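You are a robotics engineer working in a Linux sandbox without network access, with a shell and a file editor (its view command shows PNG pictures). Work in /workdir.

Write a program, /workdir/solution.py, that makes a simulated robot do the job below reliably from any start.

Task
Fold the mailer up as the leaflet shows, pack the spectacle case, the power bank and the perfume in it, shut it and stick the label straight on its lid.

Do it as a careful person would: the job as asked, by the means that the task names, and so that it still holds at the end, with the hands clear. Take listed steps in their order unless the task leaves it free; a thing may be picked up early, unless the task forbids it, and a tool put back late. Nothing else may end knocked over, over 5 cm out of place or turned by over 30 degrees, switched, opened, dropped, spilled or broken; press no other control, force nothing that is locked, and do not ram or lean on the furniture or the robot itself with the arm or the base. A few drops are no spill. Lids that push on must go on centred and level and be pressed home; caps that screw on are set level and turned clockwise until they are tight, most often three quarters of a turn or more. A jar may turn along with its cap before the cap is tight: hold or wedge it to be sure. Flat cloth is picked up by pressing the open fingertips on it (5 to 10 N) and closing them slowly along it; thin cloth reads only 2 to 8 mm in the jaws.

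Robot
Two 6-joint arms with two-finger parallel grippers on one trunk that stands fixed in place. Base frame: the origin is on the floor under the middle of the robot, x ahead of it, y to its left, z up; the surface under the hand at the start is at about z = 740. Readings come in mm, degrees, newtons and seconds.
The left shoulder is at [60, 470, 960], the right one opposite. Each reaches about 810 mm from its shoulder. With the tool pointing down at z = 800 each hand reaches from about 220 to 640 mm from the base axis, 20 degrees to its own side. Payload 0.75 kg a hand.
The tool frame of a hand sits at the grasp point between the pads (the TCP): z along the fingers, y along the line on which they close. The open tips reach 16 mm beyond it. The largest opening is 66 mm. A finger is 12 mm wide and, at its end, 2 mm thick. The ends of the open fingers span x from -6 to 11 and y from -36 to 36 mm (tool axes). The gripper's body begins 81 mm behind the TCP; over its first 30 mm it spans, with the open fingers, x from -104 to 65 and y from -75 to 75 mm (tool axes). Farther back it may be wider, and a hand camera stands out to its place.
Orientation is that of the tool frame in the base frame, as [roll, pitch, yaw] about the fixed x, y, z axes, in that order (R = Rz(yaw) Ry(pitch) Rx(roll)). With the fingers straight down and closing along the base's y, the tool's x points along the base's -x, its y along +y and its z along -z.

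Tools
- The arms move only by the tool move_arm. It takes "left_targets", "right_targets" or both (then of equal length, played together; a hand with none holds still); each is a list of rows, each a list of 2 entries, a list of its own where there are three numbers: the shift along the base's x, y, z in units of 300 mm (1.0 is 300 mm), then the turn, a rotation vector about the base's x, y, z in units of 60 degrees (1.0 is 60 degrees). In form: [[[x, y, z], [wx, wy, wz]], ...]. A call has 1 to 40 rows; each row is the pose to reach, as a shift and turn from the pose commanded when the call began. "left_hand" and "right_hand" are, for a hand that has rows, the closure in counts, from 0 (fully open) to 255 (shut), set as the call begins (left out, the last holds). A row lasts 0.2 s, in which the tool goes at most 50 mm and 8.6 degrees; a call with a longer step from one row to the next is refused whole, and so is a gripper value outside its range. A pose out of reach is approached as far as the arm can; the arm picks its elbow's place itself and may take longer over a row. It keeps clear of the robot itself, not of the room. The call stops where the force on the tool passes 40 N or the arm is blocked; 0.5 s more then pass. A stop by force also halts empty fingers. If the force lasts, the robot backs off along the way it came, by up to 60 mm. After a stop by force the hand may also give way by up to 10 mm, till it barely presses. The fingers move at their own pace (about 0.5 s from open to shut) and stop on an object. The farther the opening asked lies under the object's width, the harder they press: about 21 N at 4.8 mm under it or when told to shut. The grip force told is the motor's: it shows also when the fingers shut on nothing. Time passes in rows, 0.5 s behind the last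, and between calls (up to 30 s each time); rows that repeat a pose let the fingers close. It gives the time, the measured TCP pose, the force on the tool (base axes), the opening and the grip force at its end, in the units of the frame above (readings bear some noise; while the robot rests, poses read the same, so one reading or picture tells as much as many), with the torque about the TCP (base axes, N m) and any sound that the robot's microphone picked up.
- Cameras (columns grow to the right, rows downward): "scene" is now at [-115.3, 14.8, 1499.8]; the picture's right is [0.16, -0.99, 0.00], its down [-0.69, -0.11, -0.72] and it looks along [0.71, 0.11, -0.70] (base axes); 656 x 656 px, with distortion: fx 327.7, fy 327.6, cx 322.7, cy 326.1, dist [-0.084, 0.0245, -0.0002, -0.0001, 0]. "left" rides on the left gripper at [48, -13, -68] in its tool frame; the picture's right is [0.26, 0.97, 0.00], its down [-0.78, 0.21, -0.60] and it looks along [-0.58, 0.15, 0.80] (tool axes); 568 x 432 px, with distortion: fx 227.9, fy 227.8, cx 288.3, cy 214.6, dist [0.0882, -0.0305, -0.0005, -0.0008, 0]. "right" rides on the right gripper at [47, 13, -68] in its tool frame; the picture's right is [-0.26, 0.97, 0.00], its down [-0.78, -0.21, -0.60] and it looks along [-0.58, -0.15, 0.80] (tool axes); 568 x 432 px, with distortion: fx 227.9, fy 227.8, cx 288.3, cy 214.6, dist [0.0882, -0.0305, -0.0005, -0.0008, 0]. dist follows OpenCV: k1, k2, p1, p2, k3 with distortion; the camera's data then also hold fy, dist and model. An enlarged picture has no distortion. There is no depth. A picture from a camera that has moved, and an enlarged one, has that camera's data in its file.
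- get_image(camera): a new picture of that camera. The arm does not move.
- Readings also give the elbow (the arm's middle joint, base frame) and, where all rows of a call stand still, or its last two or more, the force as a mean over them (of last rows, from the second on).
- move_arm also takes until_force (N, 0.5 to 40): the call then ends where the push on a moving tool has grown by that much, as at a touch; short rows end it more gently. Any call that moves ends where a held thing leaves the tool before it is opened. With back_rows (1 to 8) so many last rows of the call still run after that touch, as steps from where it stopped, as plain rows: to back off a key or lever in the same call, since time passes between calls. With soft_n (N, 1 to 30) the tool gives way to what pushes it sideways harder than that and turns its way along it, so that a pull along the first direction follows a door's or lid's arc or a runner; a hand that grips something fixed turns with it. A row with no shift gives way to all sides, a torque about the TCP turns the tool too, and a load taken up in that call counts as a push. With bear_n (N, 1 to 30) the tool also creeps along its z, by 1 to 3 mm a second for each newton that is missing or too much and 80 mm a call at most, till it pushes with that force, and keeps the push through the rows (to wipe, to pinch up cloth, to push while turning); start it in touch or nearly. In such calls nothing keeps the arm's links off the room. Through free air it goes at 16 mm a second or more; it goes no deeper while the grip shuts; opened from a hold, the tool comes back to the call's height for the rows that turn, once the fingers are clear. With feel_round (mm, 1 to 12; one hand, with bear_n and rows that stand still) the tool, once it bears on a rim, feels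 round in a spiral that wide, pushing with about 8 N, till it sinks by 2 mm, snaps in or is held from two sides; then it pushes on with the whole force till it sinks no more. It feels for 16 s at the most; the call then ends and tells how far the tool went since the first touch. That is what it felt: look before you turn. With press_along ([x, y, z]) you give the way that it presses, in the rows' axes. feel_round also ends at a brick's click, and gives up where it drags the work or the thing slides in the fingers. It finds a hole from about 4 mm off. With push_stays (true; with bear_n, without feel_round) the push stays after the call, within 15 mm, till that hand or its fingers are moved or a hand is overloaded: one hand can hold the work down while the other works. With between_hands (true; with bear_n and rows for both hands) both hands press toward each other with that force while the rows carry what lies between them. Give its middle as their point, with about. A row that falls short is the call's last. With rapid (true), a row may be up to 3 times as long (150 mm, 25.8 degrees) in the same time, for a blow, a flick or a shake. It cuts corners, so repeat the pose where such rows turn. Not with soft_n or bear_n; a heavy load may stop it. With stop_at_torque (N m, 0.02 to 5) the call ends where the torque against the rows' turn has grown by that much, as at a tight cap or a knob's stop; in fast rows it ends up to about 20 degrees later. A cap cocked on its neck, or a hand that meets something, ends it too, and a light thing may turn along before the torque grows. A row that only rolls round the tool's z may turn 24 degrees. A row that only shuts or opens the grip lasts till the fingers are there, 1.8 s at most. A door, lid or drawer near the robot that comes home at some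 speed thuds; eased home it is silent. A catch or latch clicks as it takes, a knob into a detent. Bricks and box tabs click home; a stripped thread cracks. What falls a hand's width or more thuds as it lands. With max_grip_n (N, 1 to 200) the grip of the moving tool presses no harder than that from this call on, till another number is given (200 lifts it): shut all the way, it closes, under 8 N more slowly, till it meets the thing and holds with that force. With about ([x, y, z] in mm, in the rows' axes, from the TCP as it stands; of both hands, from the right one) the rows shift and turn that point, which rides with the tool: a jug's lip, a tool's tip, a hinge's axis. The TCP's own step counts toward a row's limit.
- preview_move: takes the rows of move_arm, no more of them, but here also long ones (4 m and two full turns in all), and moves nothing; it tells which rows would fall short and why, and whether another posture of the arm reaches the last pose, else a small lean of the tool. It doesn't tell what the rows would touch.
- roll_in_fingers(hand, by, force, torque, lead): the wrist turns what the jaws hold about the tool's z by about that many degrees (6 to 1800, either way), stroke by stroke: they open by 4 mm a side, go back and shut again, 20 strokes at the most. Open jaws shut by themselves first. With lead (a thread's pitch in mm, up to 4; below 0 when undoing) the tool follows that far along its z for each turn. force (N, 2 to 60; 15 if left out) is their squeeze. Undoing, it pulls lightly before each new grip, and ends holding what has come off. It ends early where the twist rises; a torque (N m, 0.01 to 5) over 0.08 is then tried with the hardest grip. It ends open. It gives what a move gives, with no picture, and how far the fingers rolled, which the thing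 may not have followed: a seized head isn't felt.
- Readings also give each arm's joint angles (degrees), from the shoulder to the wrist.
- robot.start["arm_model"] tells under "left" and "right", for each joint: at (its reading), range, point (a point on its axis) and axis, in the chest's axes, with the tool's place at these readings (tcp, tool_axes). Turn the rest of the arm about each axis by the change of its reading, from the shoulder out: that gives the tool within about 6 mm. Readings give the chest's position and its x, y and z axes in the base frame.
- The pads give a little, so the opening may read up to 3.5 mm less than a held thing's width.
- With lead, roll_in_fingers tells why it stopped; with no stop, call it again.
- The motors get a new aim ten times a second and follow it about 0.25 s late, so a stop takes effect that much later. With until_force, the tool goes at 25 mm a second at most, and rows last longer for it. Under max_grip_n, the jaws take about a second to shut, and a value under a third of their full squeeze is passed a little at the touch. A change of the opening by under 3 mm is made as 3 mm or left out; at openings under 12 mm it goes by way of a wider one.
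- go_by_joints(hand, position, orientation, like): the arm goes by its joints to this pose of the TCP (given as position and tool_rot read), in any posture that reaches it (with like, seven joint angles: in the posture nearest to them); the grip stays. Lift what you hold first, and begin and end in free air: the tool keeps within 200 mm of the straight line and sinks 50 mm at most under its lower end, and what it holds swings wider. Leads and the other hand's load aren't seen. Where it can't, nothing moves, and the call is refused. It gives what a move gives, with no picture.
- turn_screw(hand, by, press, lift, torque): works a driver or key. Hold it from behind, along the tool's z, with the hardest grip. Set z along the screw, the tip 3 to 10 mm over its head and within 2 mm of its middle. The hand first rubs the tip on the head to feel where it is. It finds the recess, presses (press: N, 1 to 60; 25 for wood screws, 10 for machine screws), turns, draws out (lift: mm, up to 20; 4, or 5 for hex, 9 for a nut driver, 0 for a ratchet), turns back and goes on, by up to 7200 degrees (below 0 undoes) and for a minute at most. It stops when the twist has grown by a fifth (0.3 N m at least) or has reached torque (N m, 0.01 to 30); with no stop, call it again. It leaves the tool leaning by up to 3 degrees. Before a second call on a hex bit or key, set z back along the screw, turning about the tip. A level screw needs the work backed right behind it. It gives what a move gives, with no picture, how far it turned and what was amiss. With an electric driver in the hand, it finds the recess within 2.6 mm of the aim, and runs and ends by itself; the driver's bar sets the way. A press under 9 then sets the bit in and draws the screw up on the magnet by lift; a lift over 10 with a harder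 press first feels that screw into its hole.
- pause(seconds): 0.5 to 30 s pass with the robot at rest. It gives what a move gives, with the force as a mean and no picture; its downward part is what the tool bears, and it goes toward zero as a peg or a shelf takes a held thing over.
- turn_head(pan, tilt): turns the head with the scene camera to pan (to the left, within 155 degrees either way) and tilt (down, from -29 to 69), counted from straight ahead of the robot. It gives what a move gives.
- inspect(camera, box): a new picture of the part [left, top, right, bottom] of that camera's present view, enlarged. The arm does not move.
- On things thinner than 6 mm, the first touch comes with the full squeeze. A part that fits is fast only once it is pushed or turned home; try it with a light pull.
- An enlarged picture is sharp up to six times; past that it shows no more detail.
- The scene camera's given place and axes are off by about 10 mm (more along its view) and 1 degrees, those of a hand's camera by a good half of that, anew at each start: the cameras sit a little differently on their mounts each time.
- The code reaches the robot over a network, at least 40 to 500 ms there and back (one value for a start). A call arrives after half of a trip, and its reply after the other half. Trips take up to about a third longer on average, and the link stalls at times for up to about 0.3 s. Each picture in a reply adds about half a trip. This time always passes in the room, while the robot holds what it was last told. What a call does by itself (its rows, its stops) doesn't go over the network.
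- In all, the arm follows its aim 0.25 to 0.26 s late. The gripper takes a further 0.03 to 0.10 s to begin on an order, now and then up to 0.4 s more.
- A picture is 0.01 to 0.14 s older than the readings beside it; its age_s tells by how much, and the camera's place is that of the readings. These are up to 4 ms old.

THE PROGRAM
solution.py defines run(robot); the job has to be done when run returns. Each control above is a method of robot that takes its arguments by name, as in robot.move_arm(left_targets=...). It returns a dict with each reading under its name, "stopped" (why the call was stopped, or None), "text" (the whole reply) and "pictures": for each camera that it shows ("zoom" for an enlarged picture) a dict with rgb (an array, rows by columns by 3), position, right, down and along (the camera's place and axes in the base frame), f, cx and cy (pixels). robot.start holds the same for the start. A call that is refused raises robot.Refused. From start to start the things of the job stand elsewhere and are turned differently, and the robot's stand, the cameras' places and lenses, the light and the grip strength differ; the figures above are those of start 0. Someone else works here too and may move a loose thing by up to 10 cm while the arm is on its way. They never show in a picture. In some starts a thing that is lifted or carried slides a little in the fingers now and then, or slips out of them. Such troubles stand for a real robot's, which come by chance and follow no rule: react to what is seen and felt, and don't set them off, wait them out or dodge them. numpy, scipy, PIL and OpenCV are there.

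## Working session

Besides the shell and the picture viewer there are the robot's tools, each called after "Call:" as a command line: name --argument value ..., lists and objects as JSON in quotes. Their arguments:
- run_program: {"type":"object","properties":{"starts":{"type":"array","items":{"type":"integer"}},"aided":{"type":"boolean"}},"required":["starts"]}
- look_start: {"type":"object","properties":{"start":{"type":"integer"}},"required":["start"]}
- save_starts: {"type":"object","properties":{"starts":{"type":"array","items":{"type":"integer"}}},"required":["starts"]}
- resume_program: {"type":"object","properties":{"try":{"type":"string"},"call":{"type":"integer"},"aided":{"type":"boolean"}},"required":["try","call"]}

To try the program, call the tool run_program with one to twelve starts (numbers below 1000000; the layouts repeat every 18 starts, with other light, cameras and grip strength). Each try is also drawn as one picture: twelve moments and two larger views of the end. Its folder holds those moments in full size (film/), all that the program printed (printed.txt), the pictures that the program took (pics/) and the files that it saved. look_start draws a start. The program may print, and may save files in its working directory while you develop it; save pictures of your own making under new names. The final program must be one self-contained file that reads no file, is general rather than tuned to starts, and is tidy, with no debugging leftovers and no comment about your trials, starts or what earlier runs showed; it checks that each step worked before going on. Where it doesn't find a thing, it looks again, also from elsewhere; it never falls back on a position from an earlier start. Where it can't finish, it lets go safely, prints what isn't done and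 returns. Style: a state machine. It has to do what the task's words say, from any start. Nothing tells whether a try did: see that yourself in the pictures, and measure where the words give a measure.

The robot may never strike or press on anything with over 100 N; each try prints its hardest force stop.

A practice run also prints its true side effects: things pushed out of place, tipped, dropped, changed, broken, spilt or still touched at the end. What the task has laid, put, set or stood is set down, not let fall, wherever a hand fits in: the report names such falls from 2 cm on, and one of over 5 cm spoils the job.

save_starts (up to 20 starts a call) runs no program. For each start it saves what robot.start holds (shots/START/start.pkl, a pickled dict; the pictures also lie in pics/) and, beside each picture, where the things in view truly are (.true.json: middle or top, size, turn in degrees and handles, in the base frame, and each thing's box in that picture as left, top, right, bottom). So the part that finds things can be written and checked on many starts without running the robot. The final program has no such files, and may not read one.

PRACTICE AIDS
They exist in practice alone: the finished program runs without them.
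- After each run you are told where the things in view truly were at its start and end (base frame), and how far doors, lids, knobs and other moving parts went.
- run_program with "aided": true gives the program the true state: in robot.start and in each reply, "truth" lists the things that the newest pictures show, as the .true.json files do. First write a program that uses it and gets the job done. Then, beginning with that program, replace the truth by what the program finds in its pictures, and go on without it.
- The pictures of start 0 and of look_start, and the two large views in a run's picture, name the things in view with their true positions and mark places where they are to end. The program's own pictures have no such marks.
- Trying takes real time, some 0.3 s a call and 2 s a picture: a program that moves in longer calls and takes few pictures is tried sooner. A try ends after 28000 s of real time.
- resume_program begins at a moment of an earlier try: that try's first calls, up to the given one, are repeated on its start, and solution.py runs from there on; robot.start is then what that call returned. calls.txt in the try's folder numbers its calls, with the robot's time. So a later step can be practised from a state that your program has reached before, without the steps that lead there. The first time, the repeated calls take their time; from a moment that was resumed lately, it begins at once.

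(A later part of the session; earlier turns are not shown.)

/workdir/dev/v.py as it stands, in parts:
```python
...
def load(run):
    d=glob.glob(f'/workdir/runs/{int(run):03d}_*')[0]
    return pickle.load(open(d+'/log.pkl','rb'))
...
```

```bash
cd /workdir/dev; cat core.py
```

```text
"""Folds the mailer, packs it, shuts it and labels it."""
from collections import namedtuple
from itertools import takewhile

import cv2
import numpy as np
from scipy.ndimage import map_coordinates
from scipy.optimize import least_squares
from scipy.spatial.transform import Rotation

HANDS = ("left", "right")
SIDE = {"left": 1, "right": -1}
OTHER = {"left": "right", "right": "left"}
TABLE = 740.0
UP = np.array([0.0, 0.0, 1.0])
DOWN = np.diag([-1.0, 1.0, -1.0])
OPEN, SHUT = 66.0, 0.0


class Trouble(Exception):
    """A step did not work."""


class Halt(Trouble):
    """A move was stopped or fell short."""


# ---------------------------------------------------------------- geometry

def vec(*values):
    return np.array(values, float)


def unit(v):
    v = np.asarray(v, float)
    return v / np.linalg.norm(v)


def rot(v):
    """Rotation matrix of a rotation vector in degrees."""
    return cv2.Rodrigues(np.radians(np.asarray(v, float)))[0]


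def rotvec(R):
    return np.degrees(Rotation.from_matrix(R).as_rotvec())


def Rx(a):
    c, s = np.cos(np.radians(a)), np.sin(np.radians(a))
    return np.array([[1, 0, 0], [0, c, -s], [0, s, c]])


def Ry(a):
    c, s = np.cos(np.radians(a)), np.sin(np.radians(a))
    return np.array([[c, 0, s], [0, 1, 0], [-s, 0, c]])


def Rz(a):
    c, s = np.cos(np.radians(a)), np.sin(np.radians(a))
    return np.array([[c, -s, 0], [s, c, 0], [0, 0, 1]])


def wrap(a, period=360.0):
    return (a + period / 2) % period - period / 2


def leaning(heading, lean, roll=0.0):
    """Tool axes with the fingers leaning from straight down toward a heading; at roll 0 the jaws are level."""
    return Rz(heading) @ Ry(-lean) @ DOWN @ Rz(roll)


def axes(along, closing):
    """Tool axes from the way that the fingers point and the way of the tool's y."""
    z = unit(along)
    y = unit(closing - z * (closing @ z))
    return np.column_stack([np.cross(y, z), y, z])


# ---------------------------------------------------------------- arms

UPPER_ARM, FOREARM, HAND_LENGTH = vec(59.55, 0, 300), 300.0, 199.75
JOINT_RANGE = np.array([[-175, 175], [-104, 70], [2, 178], [-175, 175], [-105, 126], [-175, 175]], float)
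JOINT_LAG = vec(0.1, 0.7, 0.4, 0.2, 0.2, 0.22)       # degrees by which a moving joint trails its command
JOINT_GIVE = vec(0.8, 0.215, 0.27, 0.5, 0.27, 1.0)   # degrees by which it gives for each N m
TIP = vec(0, 0, 16)
Row = namedtuple("Row", "aim q way push command")


def shoulder(hand):
    return vec(60, 470 * SIDE[hand], 960)


def links(hand, q):
    """Elbow, wrist, TCP and tool axes of the ideal arm."""
    s = -SIDE[hand]
    upper = Rz(s * q[0]) @ Ry(q[1])
    fore = upper @ Ry(q[2])
    tool = fore @ Rz(s * q[3]) @ Ry(q[4]) @ Rz(s * q[5])
    elbow = shoulder(hand) + upper @ UPPER_ARM
    wrist = elbow + fore[:, 2] * FOREARM
    return elbow, wrist, wrist + tool[:, 2] * HAND_LENGTH, tool


def solve_joints(hand, p, R, like=None):
    """Joint angles of the ideal arm for a TCP pose, or None where it is too far."""
    s = -SIDE[hand]
    w = p - R[:, 2] * HAND_LENGTH - shoulder(hand)
    out, far, upper = np.hypot(w[0], w[1]), np.linalg.norm(w), np.linalg.norm(UPPER_ARM)
    if not 60 < far < upper + FOREARM:
        return None
    lift = np.arctan2(out, w[2]) - np.arccos((upper ** 2 + far ** 2 - FOREARM ** 2) / (2 * upper * far))
    fore = np.degrees(np.arctan2(out - upper * np.sin(lift), w[2] - upper * np.cos(lift)))
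    turn = np.degrees(np.arctan2(w[1], w[0]))
    pitch = np.degrees(lift - np.arctan2(UPPER_ARM[0], UPPER_ARM[2]))
    M = (Rz(turn) @ Ry(fore)).T @ R
    a, b, c = np.degrees([np.arctan2(M[1, 2], M[0, 2]), np.arccos(np.clip(M[2, 2], -1, 1)),
                          np.arctan2(M[2, 1], -M[2, 0])])
    both = [wrap(vec(s * turn, pitch, fore - pitch, s * (a + flip), b * (1 - flip / 90), s * (c + flip)))
            for flip in (0, 180)]
    return both[0] if like is None else min(both, key=lambda q: np.abs(q - like).sum())


def joint_loads(hand, q, push):
    """Torques (N m) about the joints from the arm's weight, and those that make the fingertips exert a force."""
    elbow, wrist, p, R = links(hand, q)
    s, root = -SIDE[hand], shoulder(hand)
    base = Rz(s * q[0])
    axis = np.array([s * UP, base[:, 1], base[:, 1], s * unit(wrist - elbow),
                     (base @ Ry(q[1] + q[2]) @ Rz(s * q[3]))[:, 1], s * R[:, 2]])
    origin = np.array([root, root, elbow, wrist, wrist, wrist])
    masses = ((0.8, root + 0.7 * (elbow - root), 2), (0.75, elbow + 0.55 * (wrist - elbow), 3),
              (0.75, wrist + R @ vec(-8, 0, 95), 6))
    weight = sum(-9.81e-3 * kg * np.cross(axis, at - origin)[:, 2] * (np.arange(6) < joints) for kg, at, joints in masses)
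    return weight, np.cross(axis, p + R @ TIP - origin) @ push / 1000


class Arm:
    """One arm's readings, its commanded pose and the errors that lie between its readings and the truth."""

    def __init__(self, hand):
        self.hand = hand
        self.errors = np.zeros(17)      # joint zeros (6), shoulder shift (3) and tilt (2), camera shift (3) and turn (3)
        self.way = np.zeros(6)          # the way that each joint went last, -1 to 1
        self.sag = vec(0, 0.17, 0.17, 0.7, 0.6, 0)      # degrees by which a joint sinks for each N m of weight
        self.trim = np.zeros(3)
        self.push = np.zeros(3)         # the force that the fingertips are told to exert
        self.opening = OPEN
        self.read = self.q = self.force = self.gap = self.commanded = self.aim = self.aim_q = None

    def take(self, reply):
        R = Rotation.from_euler("xyz", reply[self.hand + "_tool_rot"], degrees=True).as_matrix()
        self.read = np.array(reply[self.hand + "_position"], float), R
        told = np.delete(np.array(reply[self.hand + "_joint angles"], float), 2)
        exact = solve_joints(self.hand, *self.read, like=told)
        self.q = exact if exact is not None and np.abs(exact - told).max() < 0.4 else told
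        self.force = np.array(reply[self.hand + "_force"], float)
        self.gap = reply[self.hand + "_finger_gap"]

    def pose(self, q=None, errors=None):
        """The true TCP pose at these readings."""
        e = self.errors if errors is None else errors
        p, R = links(self.hand, (self.q if q is None else q) + e[:6])[2:]
        tilt, root = rot([e[9], e[10], 0]), shoulder(self.hand)
        return root + e[6:9] + tilt @ (p - root), tilt @ R

    def point(self, offset=TIP):
        p, R = self.pose()
        return p + R @ offset

    def readings_for(self, p, R, like=None):
        """The joint readings at which the TCP truly has this pose, or None."""
        e, root = self.errors, shoulder(self.hand)
        tilt = rot([e[9], e[10], 0])
        q = solve_joints(self.hand, root + tilt.T @ (p - e[6:9] - root), tilt.T @ R, like)
        return None if q is None else q - e[:6]

    def command_for(self, q, way, push):
        """The pose to command so that the joints come to these readings."""
        weight, load = joint_loads(self.hand, q, push)
        return links(self.hand, q + way * JOINT_LAG - weight * self.sag + load * JOINT_GIVE)[2:]

    def row_after(self, last, aim, push):
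        q = self.readings_for(aim[0] + self.trim, aim[1], last.q)
        if q is None or np.abs(q - last.q).max() > 60 or (np.abs(q - JOINT_RANGE.mean(1)) > np.ptp(JOINT_RANGE, axis=1) / 2 - 2).any():
            raise Trouble(f"the {self.hand} hand does not reach")
        way = np.clip(last.way + (q - last.q) / 0.25, -1, 1)
        return Row(aim, q, way, push, self.command_for(q, way, push))

    def start_over(self):
        """Aims at where the tool is, as the robot does after a stop."""
        self.commanded, self.aim, self.aim_q = self.read, self.pose(), self.q
        self.way, self.trim, self.push = np.zeros(6), np.zeros(3), np.zeros(3)

    def learn_sag(self):
        """After a move through free air, learns from where the shoulder and the elbow came to rest."""
        weight = joint_loads(self.hand, self.q, np.zeros(3))[0]
        for joint in (1, 2):
            if abs(self.way[joint]) == 1 and weight[joint] > 2:
                self.sag[joint] += 0.3 * np.clip((self.q - self.aim_q)[joint] / weight[joint], -0.2, 0.2)

    def room(self, p, R):
        """How many degrees the joints keep from their ends and from a straight wrist or elbow."""
        q = self.readings_for(p, R)
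        if q is None:
            return -99.0
        return min((q - JOINT_RANGE[:, 0]).min(), (JOINT_RANGE[:, 1] - q).min(), q[4] - 8, q[2] - 18)


def span(a, b, step, turn):
    """How many steps of these sizes lie between two poses."""
    return max(np.linalg.norm(b[0] - a[0]) / step, np.linalg.norm(rotvec(b[1] @ a[1].T)) / turn)


def between(a, b, t, pivot=np.zeros(3)):
    """A pose between two, with a point of the tool on a straight line."""
    return pose_at((a[0] + a[1] @ pivot) * (1 - t) + (b[0] + b[1] @ pivot) * t, rot(rotvec(b[1] @ a[1].T) * t) @ a[1], pivot)


def pose_at(point, R, offset=TIP):
    """The TCP pose that puts a point of the tool at a place."""
    return np.asarray(point, float) - R @ offset, R


class Rig:
    """The robot, moved in true poses."""

    def __init__(self, robot):
        self.robot = robot
        self.arms = {hand: Arm(hand) for hand in HANDS}
        self.scene_error = np.zeros(6)
        self.scene = None
        self.reply = self.take(robot.start)

    def take(self, reply):
        for arm in self.arms.values():
            arm.take(reply)
        self.reply = reply
        return reply

    def jump(self, hand, pose):
        """Goes to a pose through free air by the joints, after which the commanded pose is known."""
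        arm = self.arms[hand]
        q = arm.readings_for(*pose)
        p, R = arm.command_for(q, np.zeros(6), np.zeros(3))
        angles = Rotation.from_matrix(R).as_euler("xyz", degrees=True)
        self.take(self.robot.go_by_joints(hand=hand, position=p.tolist(), orientation=angles.tolist(),
                                          like=np.insert(q, 2, 0).tolist()))
        arm.commanded, arm.aim, arm.aim_q = (p, R), pose, q
        arm.trim, arm.push, arm.way = np.zeros(3), np.zeros(3), np.zeros(6)

    def rows_for(self, paths, pushes, step, turn, pivot):
        """Cuts the paths into rows; a row gives for each hand the aim, its readings, way and push, and the command."""
        rows = [{hand: Row(arm.aim, arm.aim_q, arm.way, arm.push, arm.commanded)
                 for hand, arm in self.arms.items() if hand in paths}]
        for k in range(max(len(path) for path in paths.values())):
            start = rows[-1]
            goals = {hand: path[min(k, len(path) - 1)] for hand, path in paths.items()}
            count = int(np.ceil(max(max(span(start[hand].aim, goal, step, turn), 1,
                                        np.linalg.norm(pushes[hand] - start[hand].push) / 3)
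                                    for hand, goal in goals.items())))
            for t in np.arange(1, count + 1) / count:
                last = rows[-1]
                row = {hand: self.arms[hand].row_after(last[hand], between(start[hand].aim, goal, t, pivot),
                                                       start[hand].push * (1 - t) + pushes[hand] * t)
                       for hand, goal in goals.items()}
                parts = int(max(span(last[hand].command, row[hand].command, 48, 8.3) for hand in row)) + 1
                rows += [{hand: row[hand]._replace(command=between(last[hand].command, row[hand].command, n / parts))
                          for hand in row} for n in range(1, parts + 1)]
        return rows[1:]

    def move(self, paths, step=40.0, turn=7.0, rest=0, grip=None, push=None, pivot=TIP, **options):
        """Moves hands along lists of true poses."""
        rows = self.rows_for(paths, {hand: (push or {}).get(hand, np.zeros(3)) for hand in paths}, step, turn, pivot)
        rows += rows[-1:] * rest
        for hand, gap in (grip or {}).items():
            self.arms[hand].opening = gap
        while rows:
            count = sum(1 for _ in takewhile(lambda row: all(span(self.arms[hand].commanded, row[hand].command, 1e4, 160) < 1
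                                                             for hand in row), rows[:40]))
            call, done, rows = dict(options), rows[:count], rows[count:]
            for hand in paths:
                p0, R0 = self.arms[hand].commanded
                call[hand + "_targets"] = [[((p - p0) / 300).tolist(), (rotvec(R @ R0.T) / 60).tolist()]
                                           for p, R in (row[hand].command for row in done)]
                call[hand + "_hand"] = round(255 * (1 - self.arms[hand].opening / OPEN))
            reply = self.take(self.robot.move_arm(**call))
            for hand, row in done[-1].items():
                arm = self.arms[hand]
                arm.aim, arm.aim_q, arm.way, arm.push, arm.commanded = row
            if reply["stopped"] or "out of reach" in reply["text"]:
                for arm in self.arms.values():
                    arm.start_over()
                raise Halt(reply["stopped"] or "a hand fell short of its way")

    def by_joints(self, hand, pose):
        """Poses on the way to a pose on which all joints turn evenly."""
        arm = self.arms[hand]
        q = arm.readings_for(*pose)
        if q is None:
            raise Trouble(f"the {hand} hand does not reach")
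        count = int(np.abs(q - arm.aim_q).max() / 12) + 1
        return [arm.pose(arm.aim_q + (q - arm.aim_q) * t) for t in np.arange(1, count + 1) / count]

    def go(self, hand, *poses, **options):
        for name in ("grip", "push"):
            if name in options:
                options[name] = {hand: options[name]}
        self.move({hand: list(poses)}, **options)

    def shift(self, hand, by, **options):
        p, R = self.arms[hand].aim
        self.go(hand, (p + by, R), **options)

    def grip(self, hand, opening, rest=2, **options):
        self.go(hand, self.arms[hand].aim, grip=opening, rest=rest, **options)

    def miss(self, hand, offset=TIP):
        """By how much a point of the tool falls short of its aim."""
        arm = self.arms[hand]
        return arm.aim[0] + arm.aim[1] @ offset - arm.point(offset)

    def settle(self, hand, offset=TIP, within=0.8, tries=3):
        """Trims the command in free air till the point is at its aim."""
        arm = self.arms[hand]
        for _ in range(tries):
            miss = self.miss(hand, offset)
            if np.linalg.norm(miss) < within:
                break
            arm.trim = np.clip(arm.trim + 0.6 * miss, -6, 6)
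            self.go(hand, arm.aim, rest=1)

    def look(self, camera, at=None, half=None):
        """A picture of a camera; with a point and a half width, an enlarged one of what lies round that point."""
        if at is None:
            view = View(self.robot.get_image(camera=camera)["pictures"][camera])
        else:
            middle = self.scene.project(at)
            size = half * self.scene.focal[0] / ((at - self.scene.pose[0]) @ self.scene.pose[1][:, 2])
            box = np.clip(np.r_[middle - size, middle + size], 0, self.scene.rgb.shape[0]).astype(int)
            view = View(self.robot.inspect(camera=camera, box=box.tolist())["pictures"]["zoom"])
        if camera == "scene":
            view.pose = moved(view.told, self.scene_error)
            if at is None:
                self.scene = view
        else:
            arm = self.arms[camera]
            p, R = arm.read
            view.hand, view.q, view.mount = camera, arm.q, (R.T @ (view.told[0] - p), R.T @ view.told[1])
            view.pose = hand_camera(arm, view.q, view.mount)
        return view
```

```bash
cd /workdir/dev; cat see.py model.py job0.py
```

```text
# ---------------------------------------------------------------- pictures

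class View:
    """A picture with the place of its camera as told and as believed."""

    def __init__(self, picture):
        self.rgb = picture["rgb"]
        self.focal = vec(picture["f"], picture.get("fy", picture["f"]))
        self.centre = vec(picture["cx"], picture["cy"])
        self.dist = np.array(picture.get("dist", np.zeros(5)), float)
        self.told = np.array(picture["position"], float), np.column_stack([picture[k] for k in ("right", "down", "along")])
        self.pose = self.told
        smooth = cv2.GaussianBlur(self.rgb.astype(np.float32), (0, 0), 0.8)
        self.light = smooth.mean(-1)
        self.brown = (smooth[..., 0] - smooth[..., 2]) / (smooth[..., 0] + smooth[..., 2] + 40)

    def project(self, points, pose=None):
        """The pixels of points; those far off the camera's axis come out far off the picture."""
        p, R = pose or self.pose
        local = (np.asarray(points, float) - p) @ R
        depth = np.maximum(local[..., 2], 0.05 * np.linalg.norm(local, axis=-1))
        x, y = local[..., 0] / depth, local[..., 1] / depth
        r2, d = np.minimum(x * x + y * y, 3.2), self.dist
        k = 1 + d[0] * r2 + d[1] * r2 * r2
        bent = np.stack([x * k + 2 * d[2] * x * y + d[3] * (r2 + 2 * x * x),
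                         y * k + d[2] * (r2 + 2 * y * y) + 2 * d[3] * x * y], -1)
        return self.centre + self.focal * bent

    def on_level(self, pixels, z):
        """Where the rays of pixels meet a height."""
        K = np.array([[self.focal[0], 0, self.centre[0]], [0, self.focal[1], self.centre[1]], [0, 0, 1]])
        flat = cv2.undistortPoints(np.asarray(pixels, float).reshape(-1, 1, 2), K, self.dist)[:, 0]
        rays = np.column_stack([flat, np.ones(len(flat))]) @ self.pose[1].T
        return self.pose[0] + rays * ((z - self.pose[0][2]) / rays[:, 2:])

    def sample(self, image, points):
        """The values of an image at the pixels of points, NaN outside it."""
        u = self.project(points)
        if image.ndim == 3:
            return np.stack([read(image[..., k], u) for k in range(3)], -1)
        return read(image, u)


def read(image, pixels):
    return map_coordinates(image, [pixels[..., 1], pixels[..., 0]], output=np.float32, order=1, cval=np.nan)


def moved(pose, by):
    """A pose shifted and turned along the base's axes."""
    return pose[0] + by[:3], rot(by[3:]) @ pose[1]


def level_grid(low, high, z, step):
    """Points on a level: rows go along x, columns along y."""
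    x, y = np.meshgrid(np.arange(low[0], high[0], step), np.arange(low[1], high[1], step), indexing="ij")
    return np.stack([x, y, np.full(x.shape, float(z))], -1)


def edge_frames(view, points, along, outward, pose=None):
    """The pixels of points on edges, and the way across each edge in the picture."""
    u = view.project(points, pose)
    t = view.project(points + 0.5 * along, pose) - u
    n = np.column_stack([-t[:, 1], t[:, 0]]) / (np.linalg.norm(t, axis=1, keepdims=True) + 1e-9)
    return u, n * np.sign(((view.project(points + 0.5 * outward, pose) - u) * n).sum(1, keepdims=True) + 1e-12)


def card_edges(view, u, n, reach):
    """Seeks, across each edge, the step from brown card to a pale ground. Gives the pixels and which were found."""
    steps = np.arange(-reach - 6, reach + 6.01, 0.5)
    line = u[:, None] + n[:, None] * steps[None, :, None]
    brown, light = read(view.brown, line), read(view.light, line)
    drop = np.nan_to_num(np.where((light[:, 24:] > 55) & (light[:, :-24] > 45), brown[:, 10:-14] - brown[:, 14:-10], 0))
    steps, rows = steps[12:-12], np.arange(len(u))
    k = np.argmax(drop * (1 - 0.3 * np.abs(steps) / reach), 1)
    before, best, after = (drop[rows, np.clip(k + i, 0, len(steps) - 1)] for i in (-1, 0, 1))
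    fine = steps[k] + 0.25 * np.clip((before - after) / (before + after - 2 * best - 1e-9), -1, 1)
    return u + n * fine[:, None], best > 0.035


def fit_outline(view, edges, camera_for, spread, reaches):
    """Finds the values at which edges lie on card edges in a picture; camera_for turns values into a camera pose.

    Gives the values, the root of their information matrix and the number of edge points that agree."""
    points = edges[0]
    values = np.zeros(len(spread))
    for reach in reaches:
        u, n = edge_frames(view, *edges, camera_for(values))
        found, ok = card_edges(view, u, n, reach)

        def misses(v):
            return np.r_[((view.project(points[ok], camera_for(v)) - found[ok]) * n[ok]).sum(1), 0.5 * v / spread]

        fit = least_squares(misses, values, loss="soft_l1" if reach > 10 else "cauchy", f_scale=max(0.5, reach / 6),
                            max_nfev=12)
        values = fit.x
    information = fit.jac.T @ fit.jac / 0.25
    return values, information, int((np.abs(fit.fun[:-len(spread)]) < 0.8).sum())


# ---------------------------------------------------------------- the flat blank

CARD = 2.8
BLANK = [[(-121.5, 12), (-121.5, 94), (-119.6, 96), (-118, 124), (-104, 148), (-66.5, 148), (-62.3, 144)],
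         [(-60.3, 150), (-60.3, 160)], [(-56, 162), (-53, 226), (-44, 226)], [(-18, 226), (18, 226)],
         [(44, 226), (53, 226), (56, 162)], [(62.3, 144), (66.5, 148), (104, 148), (118, 124), (119.6, 98)],
         [(128, 99), (130.5, 104), (137, 112.7), (147, 122.4), (161, 132), (174.5, 140), (211.5, 140), (231, 87.5)],
         [(240, 82), (274, 82), (281, 80.5), (288, 76), (293, 69), (295, 61), (295, 0)]]
SLOTS = [line for x in (-43.5, 18.5) for line in ([(x, 88.3), (x + 25, 88.3)], [(x + 25, 93), (x, 93)])]


def edges_of(lines, z, step=6.0):
    """Points along lines and their mirror images, with the way along and the way out (to the left of a line)."""
    points, along, outward = [], [], []
    for line in lines:
        for a, b in zip(np.array(line, float), np.array(line[1:], float)):
            count, d = max(1, int(np.linalg.norm(b - a) / step)), unit(b - a)
            for t in (np.arange(count) + 0.5) / count:
                for s in (1, -1):
                    points.append([*((a + t * (b - a)) * [1, s]), z])
                    along.append([d[0], s * d[1], 0])
                    outward.append([-d[1], s * d[0], 0])
    return np.array(points), np.array(along), np.array(outward)


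class Place:
    """Where a thing stands on the table: its origin and its turn."""

    def __init__(self, x, y, angle, z=TABLE):
        self.origin, self.angle, self.R = vec(x, y, z), angle, Rz(angle)

    def at(self, *local):
        return self.origin + np.asarray(local if len(local) == 3 else local[0], float) @ self.R.T

    def way(self, *local):
        return np.asarray(local if len(local) == 3 else local[0], float) @ self.R.T

    def local(self, points):
        return (points - self.origin) @ self.R

    def edges(self, edges):
        return self.at(edges[0]), self.way(edges[1]), self.way(edges[2])

    def changed(self, by):
        return Place(self.origin[0] + by[0], self.origin[1] + by[1], self.angle + by[2], self.origin[2])

    def camera_seeing(self, other, pose):
        """The camera pose from which this place looks as the other does from the given pose."""
        return self.at(other.local(pose[0])), self.R @ other.R.T @ pose[1]


def find_blank(view):
    """The rough place of the flat blank in a wide picture and how well its shape agrees (up to 1)."""
    step, half = 6.0, 52
    grid = level_grid((-150, -700), (1050, 800), TABLE, step)
    brown, light = view.sample(view.brown, grid), view.sample(view.light, grid)
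    seen = np.nan_to_num(light) > 80
    pale = np.percentile(brown[seen], 25)
    card = np.where(seen, np.where((brown > pale + 0.09) & (brown < pale + 0.3), 1, -1), 0).astype(np.float32)
    side = np.array([point for line in BLANK for point in line])
    shape = np.vstack([side, side[::-1] * [1, -1]])
    best = 0.0, None
    for angle in range(-180, 180, 3):
        mask = np.zeros((2 * half + 1,) * 2, np.uint8)
        cv2.fillPoly(mask, [np.round((shape @ Rz(angle)[:2, :2].T)[:, ::-1] / step + half).astype(np.int32)], 1)
        pattern = 2.0 * mask - cv2.dilate(mask, np.ones((9, 9), np.uint8))
        score = cv2.matchTemplate(card, pattern.astype(np.float32), cv2.TM_CCORR) / np.abs(pattern).sum()
        row, column = np.unravel_index(np.argmax(score), score.shape)
        if score[row, column] > best[0]:
            best = score[row, column], Place(*grid[row + half, column + half, :2], angle)
    return best[1], best[0]


# ---------------------------------------------------------------- calibration

FLAT_EDGES = edges_of(BLANK + SLOTS, CARD)
ARM_SPREAD = vec(3, 3, 3, 3, 3, 3, 6, 6, 6, 0.6, 0.6, 6, 6, 6, 0.6, 0.6, 0.6)
POSE_SPREAD = vec(15, 15, 15, 4, 4, 4)
POSE_FLOOR = vec(0.6, 0.6, 0.6, 0.15, 0.15, 0.15)


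def hand_camera(arm, q, mount, errors=None):
    """The true pose of a hand's camera, from the joint readings and its told place on the tool."""
    e = arm.errors if errors is None else errors
    p, R = arm.pose(q, e)
    return p + R @ (mount[0] + e[11:14]), R @ rot(e[14:17]) @ mount[1]


class Sighting:
    """The pose of a hand's camera as measured against the flat blank."""

    def __init__(self, view, blank, reaches):
        by, information, self.count = fit_outline(view, blank.edges(FLAT_EDGES), lambda v: moved(view.pose, v),
                                                  POSE_SPREAD, reaches)
        self.view, self.blank, self.pose = view, blank, moved(view.pose, by)
        self.weights = np.linalg.cholesky(np.linalg.inv(np.linalg.inv(information) + np.diag(POSE_FLOOR ** 2))).T

    def miss(self, arm, errors, blank):
        p, R = self.blank.camera_seeing(blank, hand_camera(arm, self.view.q, self.view.mount, errors))
        return self.weights @ np.r_[p - self.pose[0], np.degrees(cv2.Rodrigues(R @ self.pose[1].T)[0][:, 0])]


def adjust_arms(arms, sightings, blank, rough):
    """Sets the arms' errors so that all sightings agree. Gives the blank's place and each sighting's miss."""
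    def parts(v):
        return {"left": v[:17], "right": v[17:34]}, rough.changed(v[34:])

    def misses(v):
        errors, place = parts(v)
        return np.concatenate([s.miss(arms[s.view.hand], errors[s.view.hand], place) for s in sightings]
                              + [v / np.r_[ARM_SPREAD, ARM_SPREAD, 15, 15, 2]])

    start = np.r_[arms["left"].errors, arms["right"].errors, (blank.origin - rough.origin)[:2], blank.angle - rough.angle]
    fit = least_squares(misses, start, loss="soft_l1", f_scale=2.0, max_nfev=10)
    errors, place = parts(fit.x)
    for hand in HANDS:
        arms[hand].errors = errors[hand]
    return place, np.sqrt((fit.fun[:-37].reshape(-1, 6) ** 2).mean(1))


# ---------------------------------------------------------------- the mailer's panels

# Each panel of the left half: its parent, the flat way from its crease outward, the crease's distance that way, and its
# flat outline. Panels whose outline begins on the middle line span both halves.
PANELS = {
    "base": (None, (0, 0), 0, [(-59, 0), (-59, 98), (59, 98), (59, 0)]),
    "front": ("base", (-1, 0), 59, [(-121.5, 0), (-121.5, 95), (-59, 95), (-59, 0)]),
    "back": ("base", (1, 0), 59, [(59, 0), (59, 95), (122, 95), (122, 0)]),
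    "lid": ("back", (1, 0), 122, [(122, 0), (122, 86.5), (238.5, 86.5), (238.5, 0)]),
    "tuck": ("lid", (1, 0), 238.5, [(238.5, 0), (238.5, 82), (274, 82), (288, 76), (295, 61), (295, 0)]),
    "front ear": ("front", (0, 1), 95, [(-119.6, 95), (-118, 124), (-104, 148), (-66.5, 148), (-62.3, 144), (-62.3, 95)]),
    "back ear": ("back", (0, 1), 95, [(62.3, 95), (62.3, 144), (66.5, 148), (104, 148), (118, 124), (119.6, 95)]),
    "outer": ("base", (0, 1), 98, [(-60.3, 98), (-60.3, 161), (60.3, 161), (60.3, 98)]),
    "top": ("outer", (0, 1), 161, [(-56, 161), (-56, 168), (56, 168), (56, 161)]),
    "inner": ("top", (0, 1), 168, [(-56, 168), (-53, 226), (53, 226), (56, 168)]),
    "wing": ("lid", (0, 1), 86.5, [(126, 86.5), (128, 99), (137, 112.7), (161, 132), (174.5, 140), (211.5, 140), (231, 87.5)]),
}
MIRROR = {"left": vec(1, 1, 1), "right": vec(1, -1, 1)}


def folded(panel, angles, points):
    """Where flat points (x, y, z) of a panel of the left half lie with the creases at these angles."""
    points = np.asarray(points, float)
    while panel != "base":
        parent, (x, y), distance, _ = PANELS[panel]
        crease = vec(x * distance, y * distance, CARD / 2)
        points = crease + (points - crease) @ rot(vec(y, -x, 0) * angles.get(panel, 0.0)).T
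        panel = parent
    return points


# ---------------------------------------------------------------- the job

# Where each hand looks at the blank from: fingertip x, y, z by the blank's axes; heading, lean and roll of the left hand.
STATIONS = ((70, 90, 170, -60, 10, -90), (40, 120, 130, -90, 40, -90), (-40, 40, 110, -40, 45, -50),
            (130, 60, 120, -130, 40, -130), (20, 20, 100, -90, 25, -150), (-30, 180, 110, -60, 20, -40),
            (150, 10, 110, -70, 35, -80), (0, 200, 100, -100, 45, -110), (-60, 0, 120, -20, 30, -110),
            (60, 100, 80, -80, 5, -30))


class Setup:
    """Finds the blank and learns from it where the hands and the cameras truly are."""

    def __init__(self, robot):
        self.robot, self.rig = robot, Rig(robot)
        self.arms = self.rig.arms
        self.box = None

    def park(self, *hands):
        self.rig.move({hand: self.rig.by_joints(hand, (vec(270, 440 * SIDE[hand], 1040), DOWN)) for hand in hands},
                      )

    def survey(self):
        for hand in HANDS:
            self.rig.jump(hand, self.arms[hand].pose())
        self.park(*HANDS)
        for pan, tilt in ((5, 56), (25, 50), (-20, 50)):
            self.rig.take(self.robot.turn_head(pan=pan, tilt=tilt))
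            self.box, score = find_blank(self.rig.look("scene"))
            if score > 0.5:
                return
        raise Trouble("the flat mailer is not in sight")

    def calibrate(self):
        rig, rough, sightings = self.rig, self.box, []
        for hand in HANDS:
            s, arm, own = SIDE[hand], self.arms[hand], []
            for x, y, z, heading, lean, roll in STATIONS:
                pose = pose_at(self.box.at(x, s * y, z), leaning(s * heading, lean, s * roll))
                if arm.room(*pose) < 8:
                    continue
                rig.go(hand, *rig.by_joints(hand, pose))
                arm.learn_sag()
                view = rig.look(hand)
                if own:
                    sighting = Sighting(view, self.box, (30, 20, 12, 6, 3, 2) if len(own) < 3 else (12, 6, 3, 2))
                else:
                    sighting = Sighting(view, find_blank(view)[0] or self.box, (45, 30, 20, 12, 6, 3, 2))
                if sighting.count < 40:
                    continue
                own.append(sighting)
                self.box, misses = adjust_arms(self.arms, sightings + own, self.box, rough)
                arm.aim = arm.pose(arm.aim_q)
            if len(own) < 5:
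                raise Trouble(f"the {hand} hand's camera does not see the mailer well")
            sightings += own
            self.park(hand)
        say('cal', misses, self.box.origin, self.box.angle, true_mailer())
        for arm in self.arms.values():
            arm.aim = arm.pose(arm.aim_q)
        view = rig.look("scene", self.box.at(90, 0, 0), 290)
        seen = find_blank(view)[0] or self.box
        pose = self.box.camera_seeing(seen, view.pose)
        view.pose = pose
        by = fit_outline(view, self.box.edges(FLAT_EDGES), lambda v: moved(pose, v), vec(30, 30, 30, 2, 2, 2), (20, 10, 5, 2))[0]
        pose = moved(pose, by)
        rig.scene_error = np.r_[pose[0] - view.told[0], rotvec(pose[1] @ view.told[1].T)]
        rig.scene.pose = moved(rig.scene.told, rig.scene_error)
```

```bash
cd /workdir/dev; cat dbg.py dry.py e10.py mk.sh o.sh v.py
```

```text
# ---- development only
import pickle, base64, zlib, time
np.set_printoptions(precision=1,suppress=True,linewidth=200)
_out=open('out.txt','w'); LOG=[]; TRUTH={}; CALLS=[0]; NOW=[0]; JOB=[None]; RESUME=None
def say(*a): print(*[round(float(x),1) if isinstance(x,(float,np.floating)) else x for x in a],file=_out,flush=True)
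def note(r):
    NOW[0]=r.get('t',NOW[0])
    for x in (r.get('truth') or []): TRUTH[x['name']]=dict(x,t=NOW[0])
class Spy:
    def __init__(s,robot): s._r=robot; s.start=robot.start; s.Refused=robot.Refused
    def __getattr__(s,name):
        f=getattr(s._r,name)
        def g(**k):
            CALLS[0]+=1
            r=f(**k); note(r)
            if r.get('stopped') and 'as much as was asked' not in r['stopped']: say('   STOP',CALLS[0],r['stopped'][:160])
            if name=='move_arm':
                for line in r['text'].split('\n'):
                    if any(w in line for w in ('sound','click','short','thud','left the tool','itself')): say('   TEXT',CALLS[0],line[:200])
            return r
        return g
_look=Rig.look
def _logged(rig,camera,at=None,half=None,name=None):
    v=_look(rig,camera,at,half); j=JOB[0]
    LOG.append(dict(name=name or getattr(j,'state',''),cam=camera,call=CALLS[0],pic=dict(rgb=v.rgb,f=v.focal[0],fy=v.focal[1],cx=v.centre[0],cy=v.centre[1],dist=v.dist,position=v.pose[0],right=v.pose[1][:,0],down=v.pose[1][:,1],along=v.pose[1][:,2]),
       told=v.told,mount=getattr(v,'mount',None),truth=dict(TRUTH),now=NOW[0],q={h:a.q for h,a in rig.arms.items()},pose={h:a.pose() for h,a in rig.arms.items()},gap={h:a.gap for h,a in rig.arms.items()},errors={h:a.errors.copy() for h,a in rig.arms.items()},
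       box=None if j is None or j.box is None else (*j.box.origin[:2],j.box.angle)))
    return v
Rig.look=_logged
def snap(name,X=0,Y=0,Z=40,half=190):
    j=JOB[0]; return j.rig.look('scene',j.box.at(X,Y,Z),half,name=str(name))
def save(): pickle.dump(LOG,open('log.pkl','wb'))
def angles(only=None):
    ab=lambda n:''.join(w[0] for w in n.split()[1:])+('' if n!='mailer lid' else 'id')
    return ' '.join(f"{ab(n)}={t['now']:.0f}{'' if t['t']==NOW[0] else '?'}" for n,t in sorted(TRUTH.items()) if 'now' in t and (ab(n) in only.split() if only else abs(t['now'])>0.6))
def true_mailer():
    m=TRUTH['mailer']; return vec(m['centre'][0],m['centre'][1],m['yaw']+90)
def plain(x):
    if isinstance(x,View): return ('View',dict(x.__dict__,rgb=np.zeros(x.rgb.shape,np.uint8),light=None,brown=None))
    if type(x).__module__==Place.__module__ and hasattr(x,'__dict__'): return (type(x).__name__,{k:plain(v) for k,v in x.__dict__.items() if k not in('robot','reply')})
    if isinstance(x,dict): return {k:plain(v) for k,v in x.items()}
    if isinstance(x,list): return [plain(v) for v in x]
    return x
def unplain(x):
    if isinstance(x,tuple) and len(x)==2 and isinstance(x[0],str) and isinstance(x[1],dict):
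        o=object.__new__(globals()[x[0]]); o.__dict__.update({k:unplain(v) for k,v in x[1].items()}); return o
    if isinstance(x,dict): return {k:unplain(v) for k,v in x.items()}
    if isinstance(x,list): return [unplain(v) for v in x]
    return x
def checkpoint(name):
    j=JOB[0]; j.rig.take(j.robot.pause(seconds=0.5))
    d=plain({k:v for k,v in j.__dict__.items() if k not in('robot','arms')})
    open(f'ck_{name}.txt','w').write(f"{CALLS[0]} "+base64.b64encode(zlib.compress(pickle.dumps((d,TRUTH)))).decode()); say('## checkpoint',name,CALLS[0],NOW[0])
def restore(j):
    if not RESUME: return False
    n,b=RESUME.split(); CALLS[0]=int(n); d,T=pickle.loads(zlib.decompress(base64.b64decode(b))); TRUTH.update(T); d=unplain(d)
    rig=d.pop('rig')
    for h in HANDS: j.arms[h].__dict__.update(rig.arms[h].__dict__)
    j.rig.__dict__.update({k:v for k,v in rig.__dict__.items() if k!='arms'}); j.__dict__.update(d)
    return True
def guarded(f):
    def run(robot):
        note(robot.start); t=time.time()
        try: f(Spy(robot))
        except Exception:
            import traceback; say(traceback.format_exc()); print('EXC',traceback.format_exc()[-300:])
        save(); say('real',round(time.time()-t),'robot',NOW[0],'calls',CALLS[0])
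    return run
# dry-run checker: exec after the solution's code
import sys
np.set_printoptions(precision=0,suppress=True,linewidth=200)
def say(*a): print(*a)
def hand_boxes(g):
    B=[]
    for s in (1,-1):
        for z0 in (16,10,2,-8,-20,-34,-50):
            z1={16:10,10:2,2:-8,-8:-20,-20:-34,-34:-50,-50:-70}[z0]; d=min(66,16-(z0+z1)/2)
            y=sorted([s*(g/2+d*0.12),s*(g/2+2+d*0.39)]); B.append(('finger' if z0<10 else 'tip',(-5-d*0.39,y[0],z1),(5+d*0.39,y[1],z0)))
    return B+[('rail',(-35,-78,-105),(35,78,-70)),('block',(-104,-25,-135),(-35,25,-85)),('cam',(35,-25,-85),(65,25,-60)),('wrist',(-38,-38,-215),(38,38,-105))]
def cloud(pose,g,skip=('tip',)):
    P=[]
    for n,lo,hi in hand_boxes(g):
        if n in skip: continue
        k=2 if n=='finger' else 4
        P.append(np.stack(np.meshgrid(*[np.linspace(a,b,k) for a,b in zip(lo,hi)]),-1).reshape(-1,3))
    return pose[0]+np.vstack(P)@pose[1].T
def dist(P,pose,g,skip=()):
    L=(P-pose[0])@pose[1]; best=(1e9,'')
    for n,lo,hi in hand_boxes(g):
        if n in skip: continue
        d=np.maximum(np.array(lo)-L,L-np.array(hi)); d=np.linalg.norm(np.maximum(d,0),axis=1)+np.minimum(d.max(1),0)
        if d.min()<best[0]: best=(d.min(),n)
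    return best
def panel_points(name):
    poly=np.array(PANELS[name][3],np.float32); lo,hi=poly.min(0),poly.max(0)
    G=np.stack(np.meshgrid(*[np.linspace(a,b,int((b-a)/6)+2) for a,b in zip(lo,hi)]),-1).reshape(-1,2)
    G=np.array([p for p in G if cv2.pointPolygonTest(poly,(float(p[0]),float(p[1])),True)>=-0.1]+list(poly))
    return np.c_[G,np.full(len(G),1.4)]
PP={n:panel_points(n) for n in PANELS}
STATE={'left':{},'right':{}}; DRY=[None]; FRAMES=[]
def state(side=None,**k):
    for h in ([side] if side else HANDS): STATE[h].update({n.replace('_',' '):v for n,v in k.items()})
class DryRobot:
    start=None
    def move_arm(s,**k): s.rows+=len(k.get('left_targets') or k.get('right_targets')); s.calls+=1; return dict(stopped=None,text='')
    def pause(s,**k): return dict(stopped=None,text='')
    rows=0; calls=0
def dry_take(rig,reply):
    return reply
Rig.take=dry_take
_move=Rig.move; _rows=Rig.rows_for
def dry_rows(rig,paths,*a):
    rows=_rows(rig,paths,*a); rig.last_rows=rows; return rows
Rig.rows_for=dry_rows
def dry_move(rig,paths,**k):
    _move(rig,paths,**k); j=DRY[0]; rows=rig.last_rows
    for h in HANDS: rig.arms[h].q=rig.arms[h].aim_q; rig.arms[h].gap=rig.arms[h].opening; rig.arms[h].force=np.zeros(3)
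    f=sys._getframe(1)
    while f.f_code.co_name in('go','shift','grip','stroke','strokes','reach_to','settle'): f=f.f_back
    for h in paths:
        g=rig.arms[h].opening; Q=np.array([r[h].q for r in rows]); o=OTHER[h]; out={}
        def rec(n,v,w=''):
            if v<out.get(n,(1e9,))[0]: out[n]=(v,w)
        for r in rows[::2]+rows[-1:]:
            P=cloud(r[h].aim,g); Bd=cloud(r[h].aim,g,('tip','finger'))
            rec('table',Bd[:,2].min()-740); rec('platform',np.maximum(P[:,0]-185,P[:,2]-836).min())
            rec('other',dist(P,r[o].aim if o in r else rig.arms[o].aim,rig.arms[o].opening)[0])
            rec('far',640-P[:,0].max())
            rec('items',np.maximum(250-P[:,1],P[:,2]-768).min())
            for side in HANDS:
                for n in PANELS:
                    if n in('base','top'): continue
                    W=j.box.at(folded(n,STATE[side],PP[n])*MIRROR[side])
                    if W[:,2].max()<746 or np.linalg.norm(W-r[h].aim[0],axis=1).min()>200: continue
                    d,w=dist(W,r[h].aim,g,('tip',)); rec(side[0]+'.'+n,d+(6 if w=='finger' else 0),w)
        warn=' '.join(f"{n}{'/'+w if w else ''}={v-(6 if w=='finger' else 0):.0f}" for n,(v,w) in out.items() if v<(25 if n=='other' else 8))
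        room=min((Q-JOINT_RANGE[:,0]).min(),(JOINT_RANGE[:,1]-Q).min())
        if room<12: warn+=f' ROOM={room:.0f}'
        if np.abs(Q[:,4]).min()<13: warn+=f' Q5={np.abs(Q[:,4]).min():.0f}'
        if Q[-1,4]<0: warn+=' FLIPPED'
        if Q[:,2].min()<28: warn+=f' STRETCH={Q[:,2].min():.0f}'
        if warn or VERBOSE: print(f"{f.f_code.co_name}:{f.f_lineno} {h[0]} n={len(rows)}",j.box.local(rig.arms[h].point()),Q[-1],warn)
Rig.move=dry_move
VERBOSE=False
def dry_job(cls,x,y,a=0):
    j=DRY[0]=cls(DryRobot()); j.box=Place(x,y,a)
    for h,arm in j.arms.items():
        arm.aim=(vec(270,440*SIDE[h],1040),DOWN); arm.q=arm.aim_q=arm.readings_for(*arm.aim); arm.commanded=arm.aim; arm.sag*=0
    return j
@guarded
def run(robot):
    j=JOB[0]=Setup(robot); rig=j.rig; restore(j); B=j.box; a=B.angle
    L,R=j.arms['left'],j.arms['right']
    RR=leaning(a+70,35,90); off=vec(0,34,16)
    def hold(X,Y):
        rig.go('right',*rig.by_joints('right',pose_at(B.at(X,Y,70),RR)),pose_at(B.at(X,Y,10),RR),grip=255)
        rig.go('right',pose_at(B.at(X,Y,4),RR),step=4); rig.go('right',pose_at(B.at(X,Y,4),RR),push=-12*UP); say(B.local(R.point()),R.force)
    def go(X,*pts,F=(0,0),step=3,o=off,grip=None):
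        k={} if grip is None else dict(grip=grip)
        if rig.go('left',*[pose_at(B.at(X,Y,Z),leaning(a-90,ln,-90),o) for Y,Z,ln in pts],step=step,push=B.way(0,-F[0],-F[1]),pivot=o,**k): raise Trouble('stop')
        return B.local(L.point(o)),B.R.T@L.force
    def st(tag,X,r,names): snap(tag,X,95,30,110); say(tag,*r,angles(names),true_mailer())
    def lift(X,Y0,Y1,ang,names):
        go(X,(Y1+6,40,18),(Y1+6,10,18),step=25,grip=0); rig.settle('left',off)
        z=go(X,(Y1+6,1.5,18),F=(0,2))[0][2]; go(X,(Y1+2,z,18),F=(6,3))
        l=Y1+2-Y0; r=go(X,*[(Y0+l*np.cos(np.radians(t)),z+l*np.sin(np.radians(t)),18-t*0.6) for t in np.linspace(0,ang,5)[1:]],F=(6,1),step=4); st('lift',X,r,names)
        st('free',X,go(X,(Y1+15,l*np.sin(np.radians(ang)),20),step=10),names)
    arc=lambda Y0,r,t,n=0:(Y0+r*np.cos(np.radians(t))+n*np.sin(np.radians(t)),1.5+r*np.sin(np.radians(t))-n*np.cos(np.radians(t)))
    hold(90,-10); X=86
    rig.go('left',*rig.by_joints('left',pose_at(B.at(X,154,60),leaning(a-90,18,-90),off)))
    lift(X,95,148,25,'lbe bw')
    go(X,(160,15,35),(154,3.2,35),step=10); go(X,(143,3.5,35),step=4); st('under',X,go(X,(135,22,35),(122,38,35),step=6),'lbe bw')
    go(X,(165,40,35),step=15); go(X,(165,15,35),grip=255,o=TIP,step=15)
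    for T in (90,110,130,150,170):
        ln=lambda t:float(np.clip(35-(t-110)*0.3,15,35))
        r=go(X,*[(*arc(95,42,t,3),ln(t)) for t in np.linspace(25,T,8)],step=8,o=TIP); st(T,X,r,'lbe bw')
        r=go(X,*[(*arc(95,42,t,3),ln(t)) for t in np.linspace(T,25,6)],step=15,o=TIP); st('back',X,r,'lbe bw')
    checkpoint('ear')
#!/bin/bash
# mk.sh files... ; CK="RUN name" embeds a checkpoint
cd /workdir/dev; cat "$@" > ../solution.py
if [ -n "$CK" ]; then set -- $CK; f=$(ls -d /workdir/runs/$1_${3:-*}/ck_$2.txt | head -1); echo "RESUME='$(cat $f)'" >> ../solution.py; echo "resume $(basename $(dirname $f)) call $(cut -d' ' -f1 $f)"; fi
python3 -m py_compile ../solution.py
#!/bin/bash
# show out.txt of newest run(s)
n=$(ls /workdir/runs | tail -1 | cut -c1-3); for d in /workdir/runs/${1:-$n}_*; do echo "# $d"; cat $d/out.txt; done
import sys,pickle,glob,numpy as np,cv2
from PIL import Image
sys.path.insert(0,'/workdir/dev')
def load(run):
    d=glob.glob(f'/workdir/runs/{int(run):03d}_*')[0]
    return pickle.load(open(d+'/log.pkl','rb'))
def sheet(ims,cols,w,out,names=None):
    T=[]
    for i,im in enumerate(ims):
        im=cv2.resize(np.ascontiguousarray(im),(w,int(im.shape[0]*w/im.shape[1])),interpolation=cv2.INTER_AREA)
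        if names: cv2.putText(im,str(names[i]),(3,14),cv2.FONT_HERSHEY_SIMPLEX,0.5,(255,255,0),1,cv2.LINE_AA)
        T.append(im)
    rows=[]
    for i in range(0,len(T),cols):
        r=T[i:i+cols]; h=max(t.shape[0] for t in r)
        r=[np.pad(t,((0,h-t.shape[0]),(0,0),(0,0))) for t in r]+[np.zeros((h,w,3),np.uint8)]*(cols-len(r))
        rows.append(np.hstack(r))
    Image.fromarray(np.vstack(rows)).save(out)
if __name__=='__main__':
    L=load(sys.argv[1]); cols=int(sys.argv[2]); w=int(sys.argv[3])
    idx=eval(sys.argv[4]) if len(sys.argv)>4 else range(len(L))
    sheet([L[i]['pic']['rgb'] for i in idx],cols,w,'/workdir/pics/v.png',[f"{i} {L[i]['name']}" for i in idx])
    print(len(L))
```

View /workdir/start0/pics/000_scene.png

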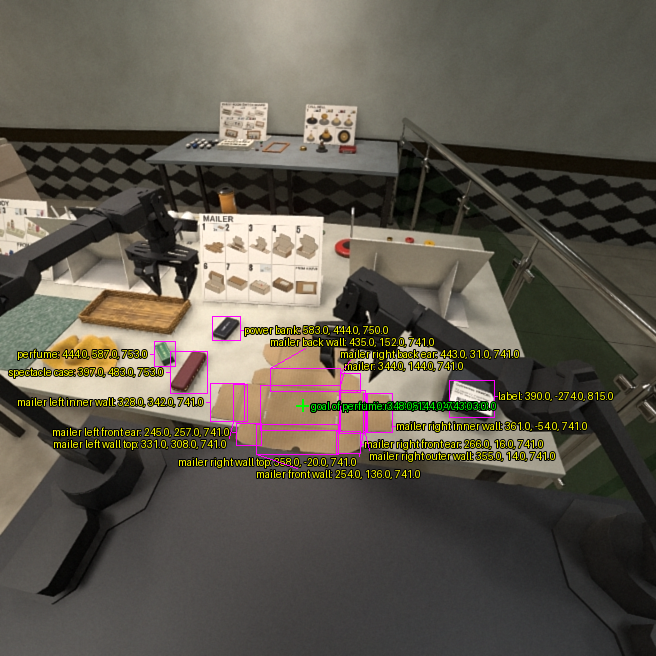

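```bash
cd /workdir; ls pics runs; cat shots/0/pics/*scene*.true.json | python3 -c "
import json,sys
d=json.load(sys.stdin)
for x in (d if isinstance(d,list) else d.get('things',d)): print(json.dumps(x)[:420])"
```

```text
pics:
all0.png
all1.png
all2.png
leaf.png
oth.png
v.png
v2.png

runs:
002_start1
003_start0
004_start14
005_start0
006_start8
007_start8
008_start8
009_start14
009_start8
010_start8
011_start11
011_start8
012_start8
013_start1
013_start8
014_start8
015_start8
016_start8
017_start8
018_start11
018_start14
018_start26
018_start3
019_start8
{"name": "mailer", "centre": [344.0, 144.0, 741.0], "size": [196.0, 118.0, 3.0], "yaw": -85.0, "tilt": 0, "foot_top_z": [740.0, 743.0], "box": [260, 385, 340, 430]}
{"name": "spectacle case", "centre": [397.0, 483.0, 753.0], "size": [135.0, 48.0, 26.0], "yaw": -3.0, "tilt": 0, "foot_top_z": [740.0, 766.0], "box": [170, 351, 207, 393]}
{"name": "mailer inside", "top": [348.0, 144.0, 743.0], "size": [152.0, 91.0], "yaw": -85.0}
{"name": "power bank", "centre": [583.0, 444.0, 750.0], "size": [85.0, 50.0, 20.0], "yaw": -13.0, "tilt": 0, "foot_top_z": [740.0, 760.0], "box": [212, 316, 240, 340]}
{"name": "perfume", "centre": [444.0, 587.0, 753.0], "size": [75.0, 34.0, 26.0], "yaw": 47.0, "tilt": 0, "foot_top_z": [740.0, 766.0], "box": [154, 341, 175, 366]}
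{"name": "label", "centre": [390.0, -274.0, 815.0], "size": [100.0, 66.0, 0.0], "yaw": -107.0, "tilt": 0, "foot_top_z": [815.0, 816.0], "box": [449, 380, 494, 417]}
{"name": "mailer right front ear", "centre": [266.0, 16.0, 741.0], "handles": [[271.0, -5.0, 741.0]], "moves": "turns", "axis": [-1.0, -0.08, 0.0], "pivot": [261.0, 42.0, 741.0], "now": -0.0, "shut_open": [90.0, 0.0], "box": [336, 431, 360, 453]}
{"name": "mailer right outer wall", "centre": [355.0, 14.0, 741.0], "moves": "turns", "axis": [-1.0, -0.08, 0.0], "pivot": [353.0, 46.0, 741.0], "now": -0.0, "shut_open": [90.0, 0.0], "box": [339, 390, 365, 433]}
{"name": "mailer right wall top", "centre": [358.0, -20.0, 741.0], "moves": "turns", "axis": [-1.0, -0.08, 0.0], "pivot": [358.0, -17.0, 741.0], "now": 0.0, "shut_open": [90.0, 0.0], "box": [363, 393, 367, 431]}
{"name": "mailer right inner wall", "centre": [361.0, -54.0, 741.0], "handles": [[363.0, -78.0, 741.0]], "moves": "turns", "axis": [-1.0, -0.08, 0.0], "pivot": [359.0, -24.0, 741.0], "now": 0.0, "shut_open": [90.0, 0.0], "box": [366, 393, 392, 432]}
{"name": "mailer front wall", "centre": [254.0, 136.0, 741.0], "moves": "turns", "axis": [-0.08, 1.0, 0.0], "pivot": [286.0, 139.0, 741.0], "now": -0.0, "shut_open": [90.0, 0.0], "box": [256, 424, 338, 454]}
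{"name": "mailer right back ear", "centre": [443.0, 31.0, 741.0], "handles": [[441.0, 10.0, 741.0]], "moves": "turns", "axis": [-1.0, -0.08, 0.0], "pivot": [443.0, 57.0, 741.0], "now": 0.0, "shut_open": [90.0, 0.0], "box": [340, 373, 360, 392]}
{"name": "mailer back wall", "centre": [435.0, 152.0, 741.0], "moves": "turns", "axis": [0.08, -1.0, 0.0], "pivot": [403.0, 149.0, 741.0], "now": -0.0, "shut_open": [90.0, 0.0], "box": [270, 368, 340, 391]}
{"name": "mailer left inner wall", "centre": [328.0, 342.0, 741.0], "handles": [[326.0, 366.0, 741.0]], "moves": "turns", "axis": [1.0, 0.08, 0.0], "pivot": [330.0, 311.0, 741.0], "now": 0.0, "shut_open": [90.0, 0.0], "box": [210, 383, 244, 421]}
{"name": "mailer left front ear", "centre": [245.0, 257.0, 741.0], "handles": [[247.0, 278.0, 741.0]], "moves": "turns", "axis": [1.0, 0.08, 0.0], "pivot": [245.0, 231.0, 741.0], "now": -0.0, "shut_open": [90.0, 0.0], "box": [236, 423, 261, 445]}
{"name": "mailer left wall top", "centre": [331.0, 308.0, 741.0], "moves": "turns", "axis": [1.0, 0.08, 0.0], "pivot": [331.0, 305.0, 741.0], "now": 0.0, "shut_open": [90.0, 0.0], "box": [233, 384, 247, 421]}
```

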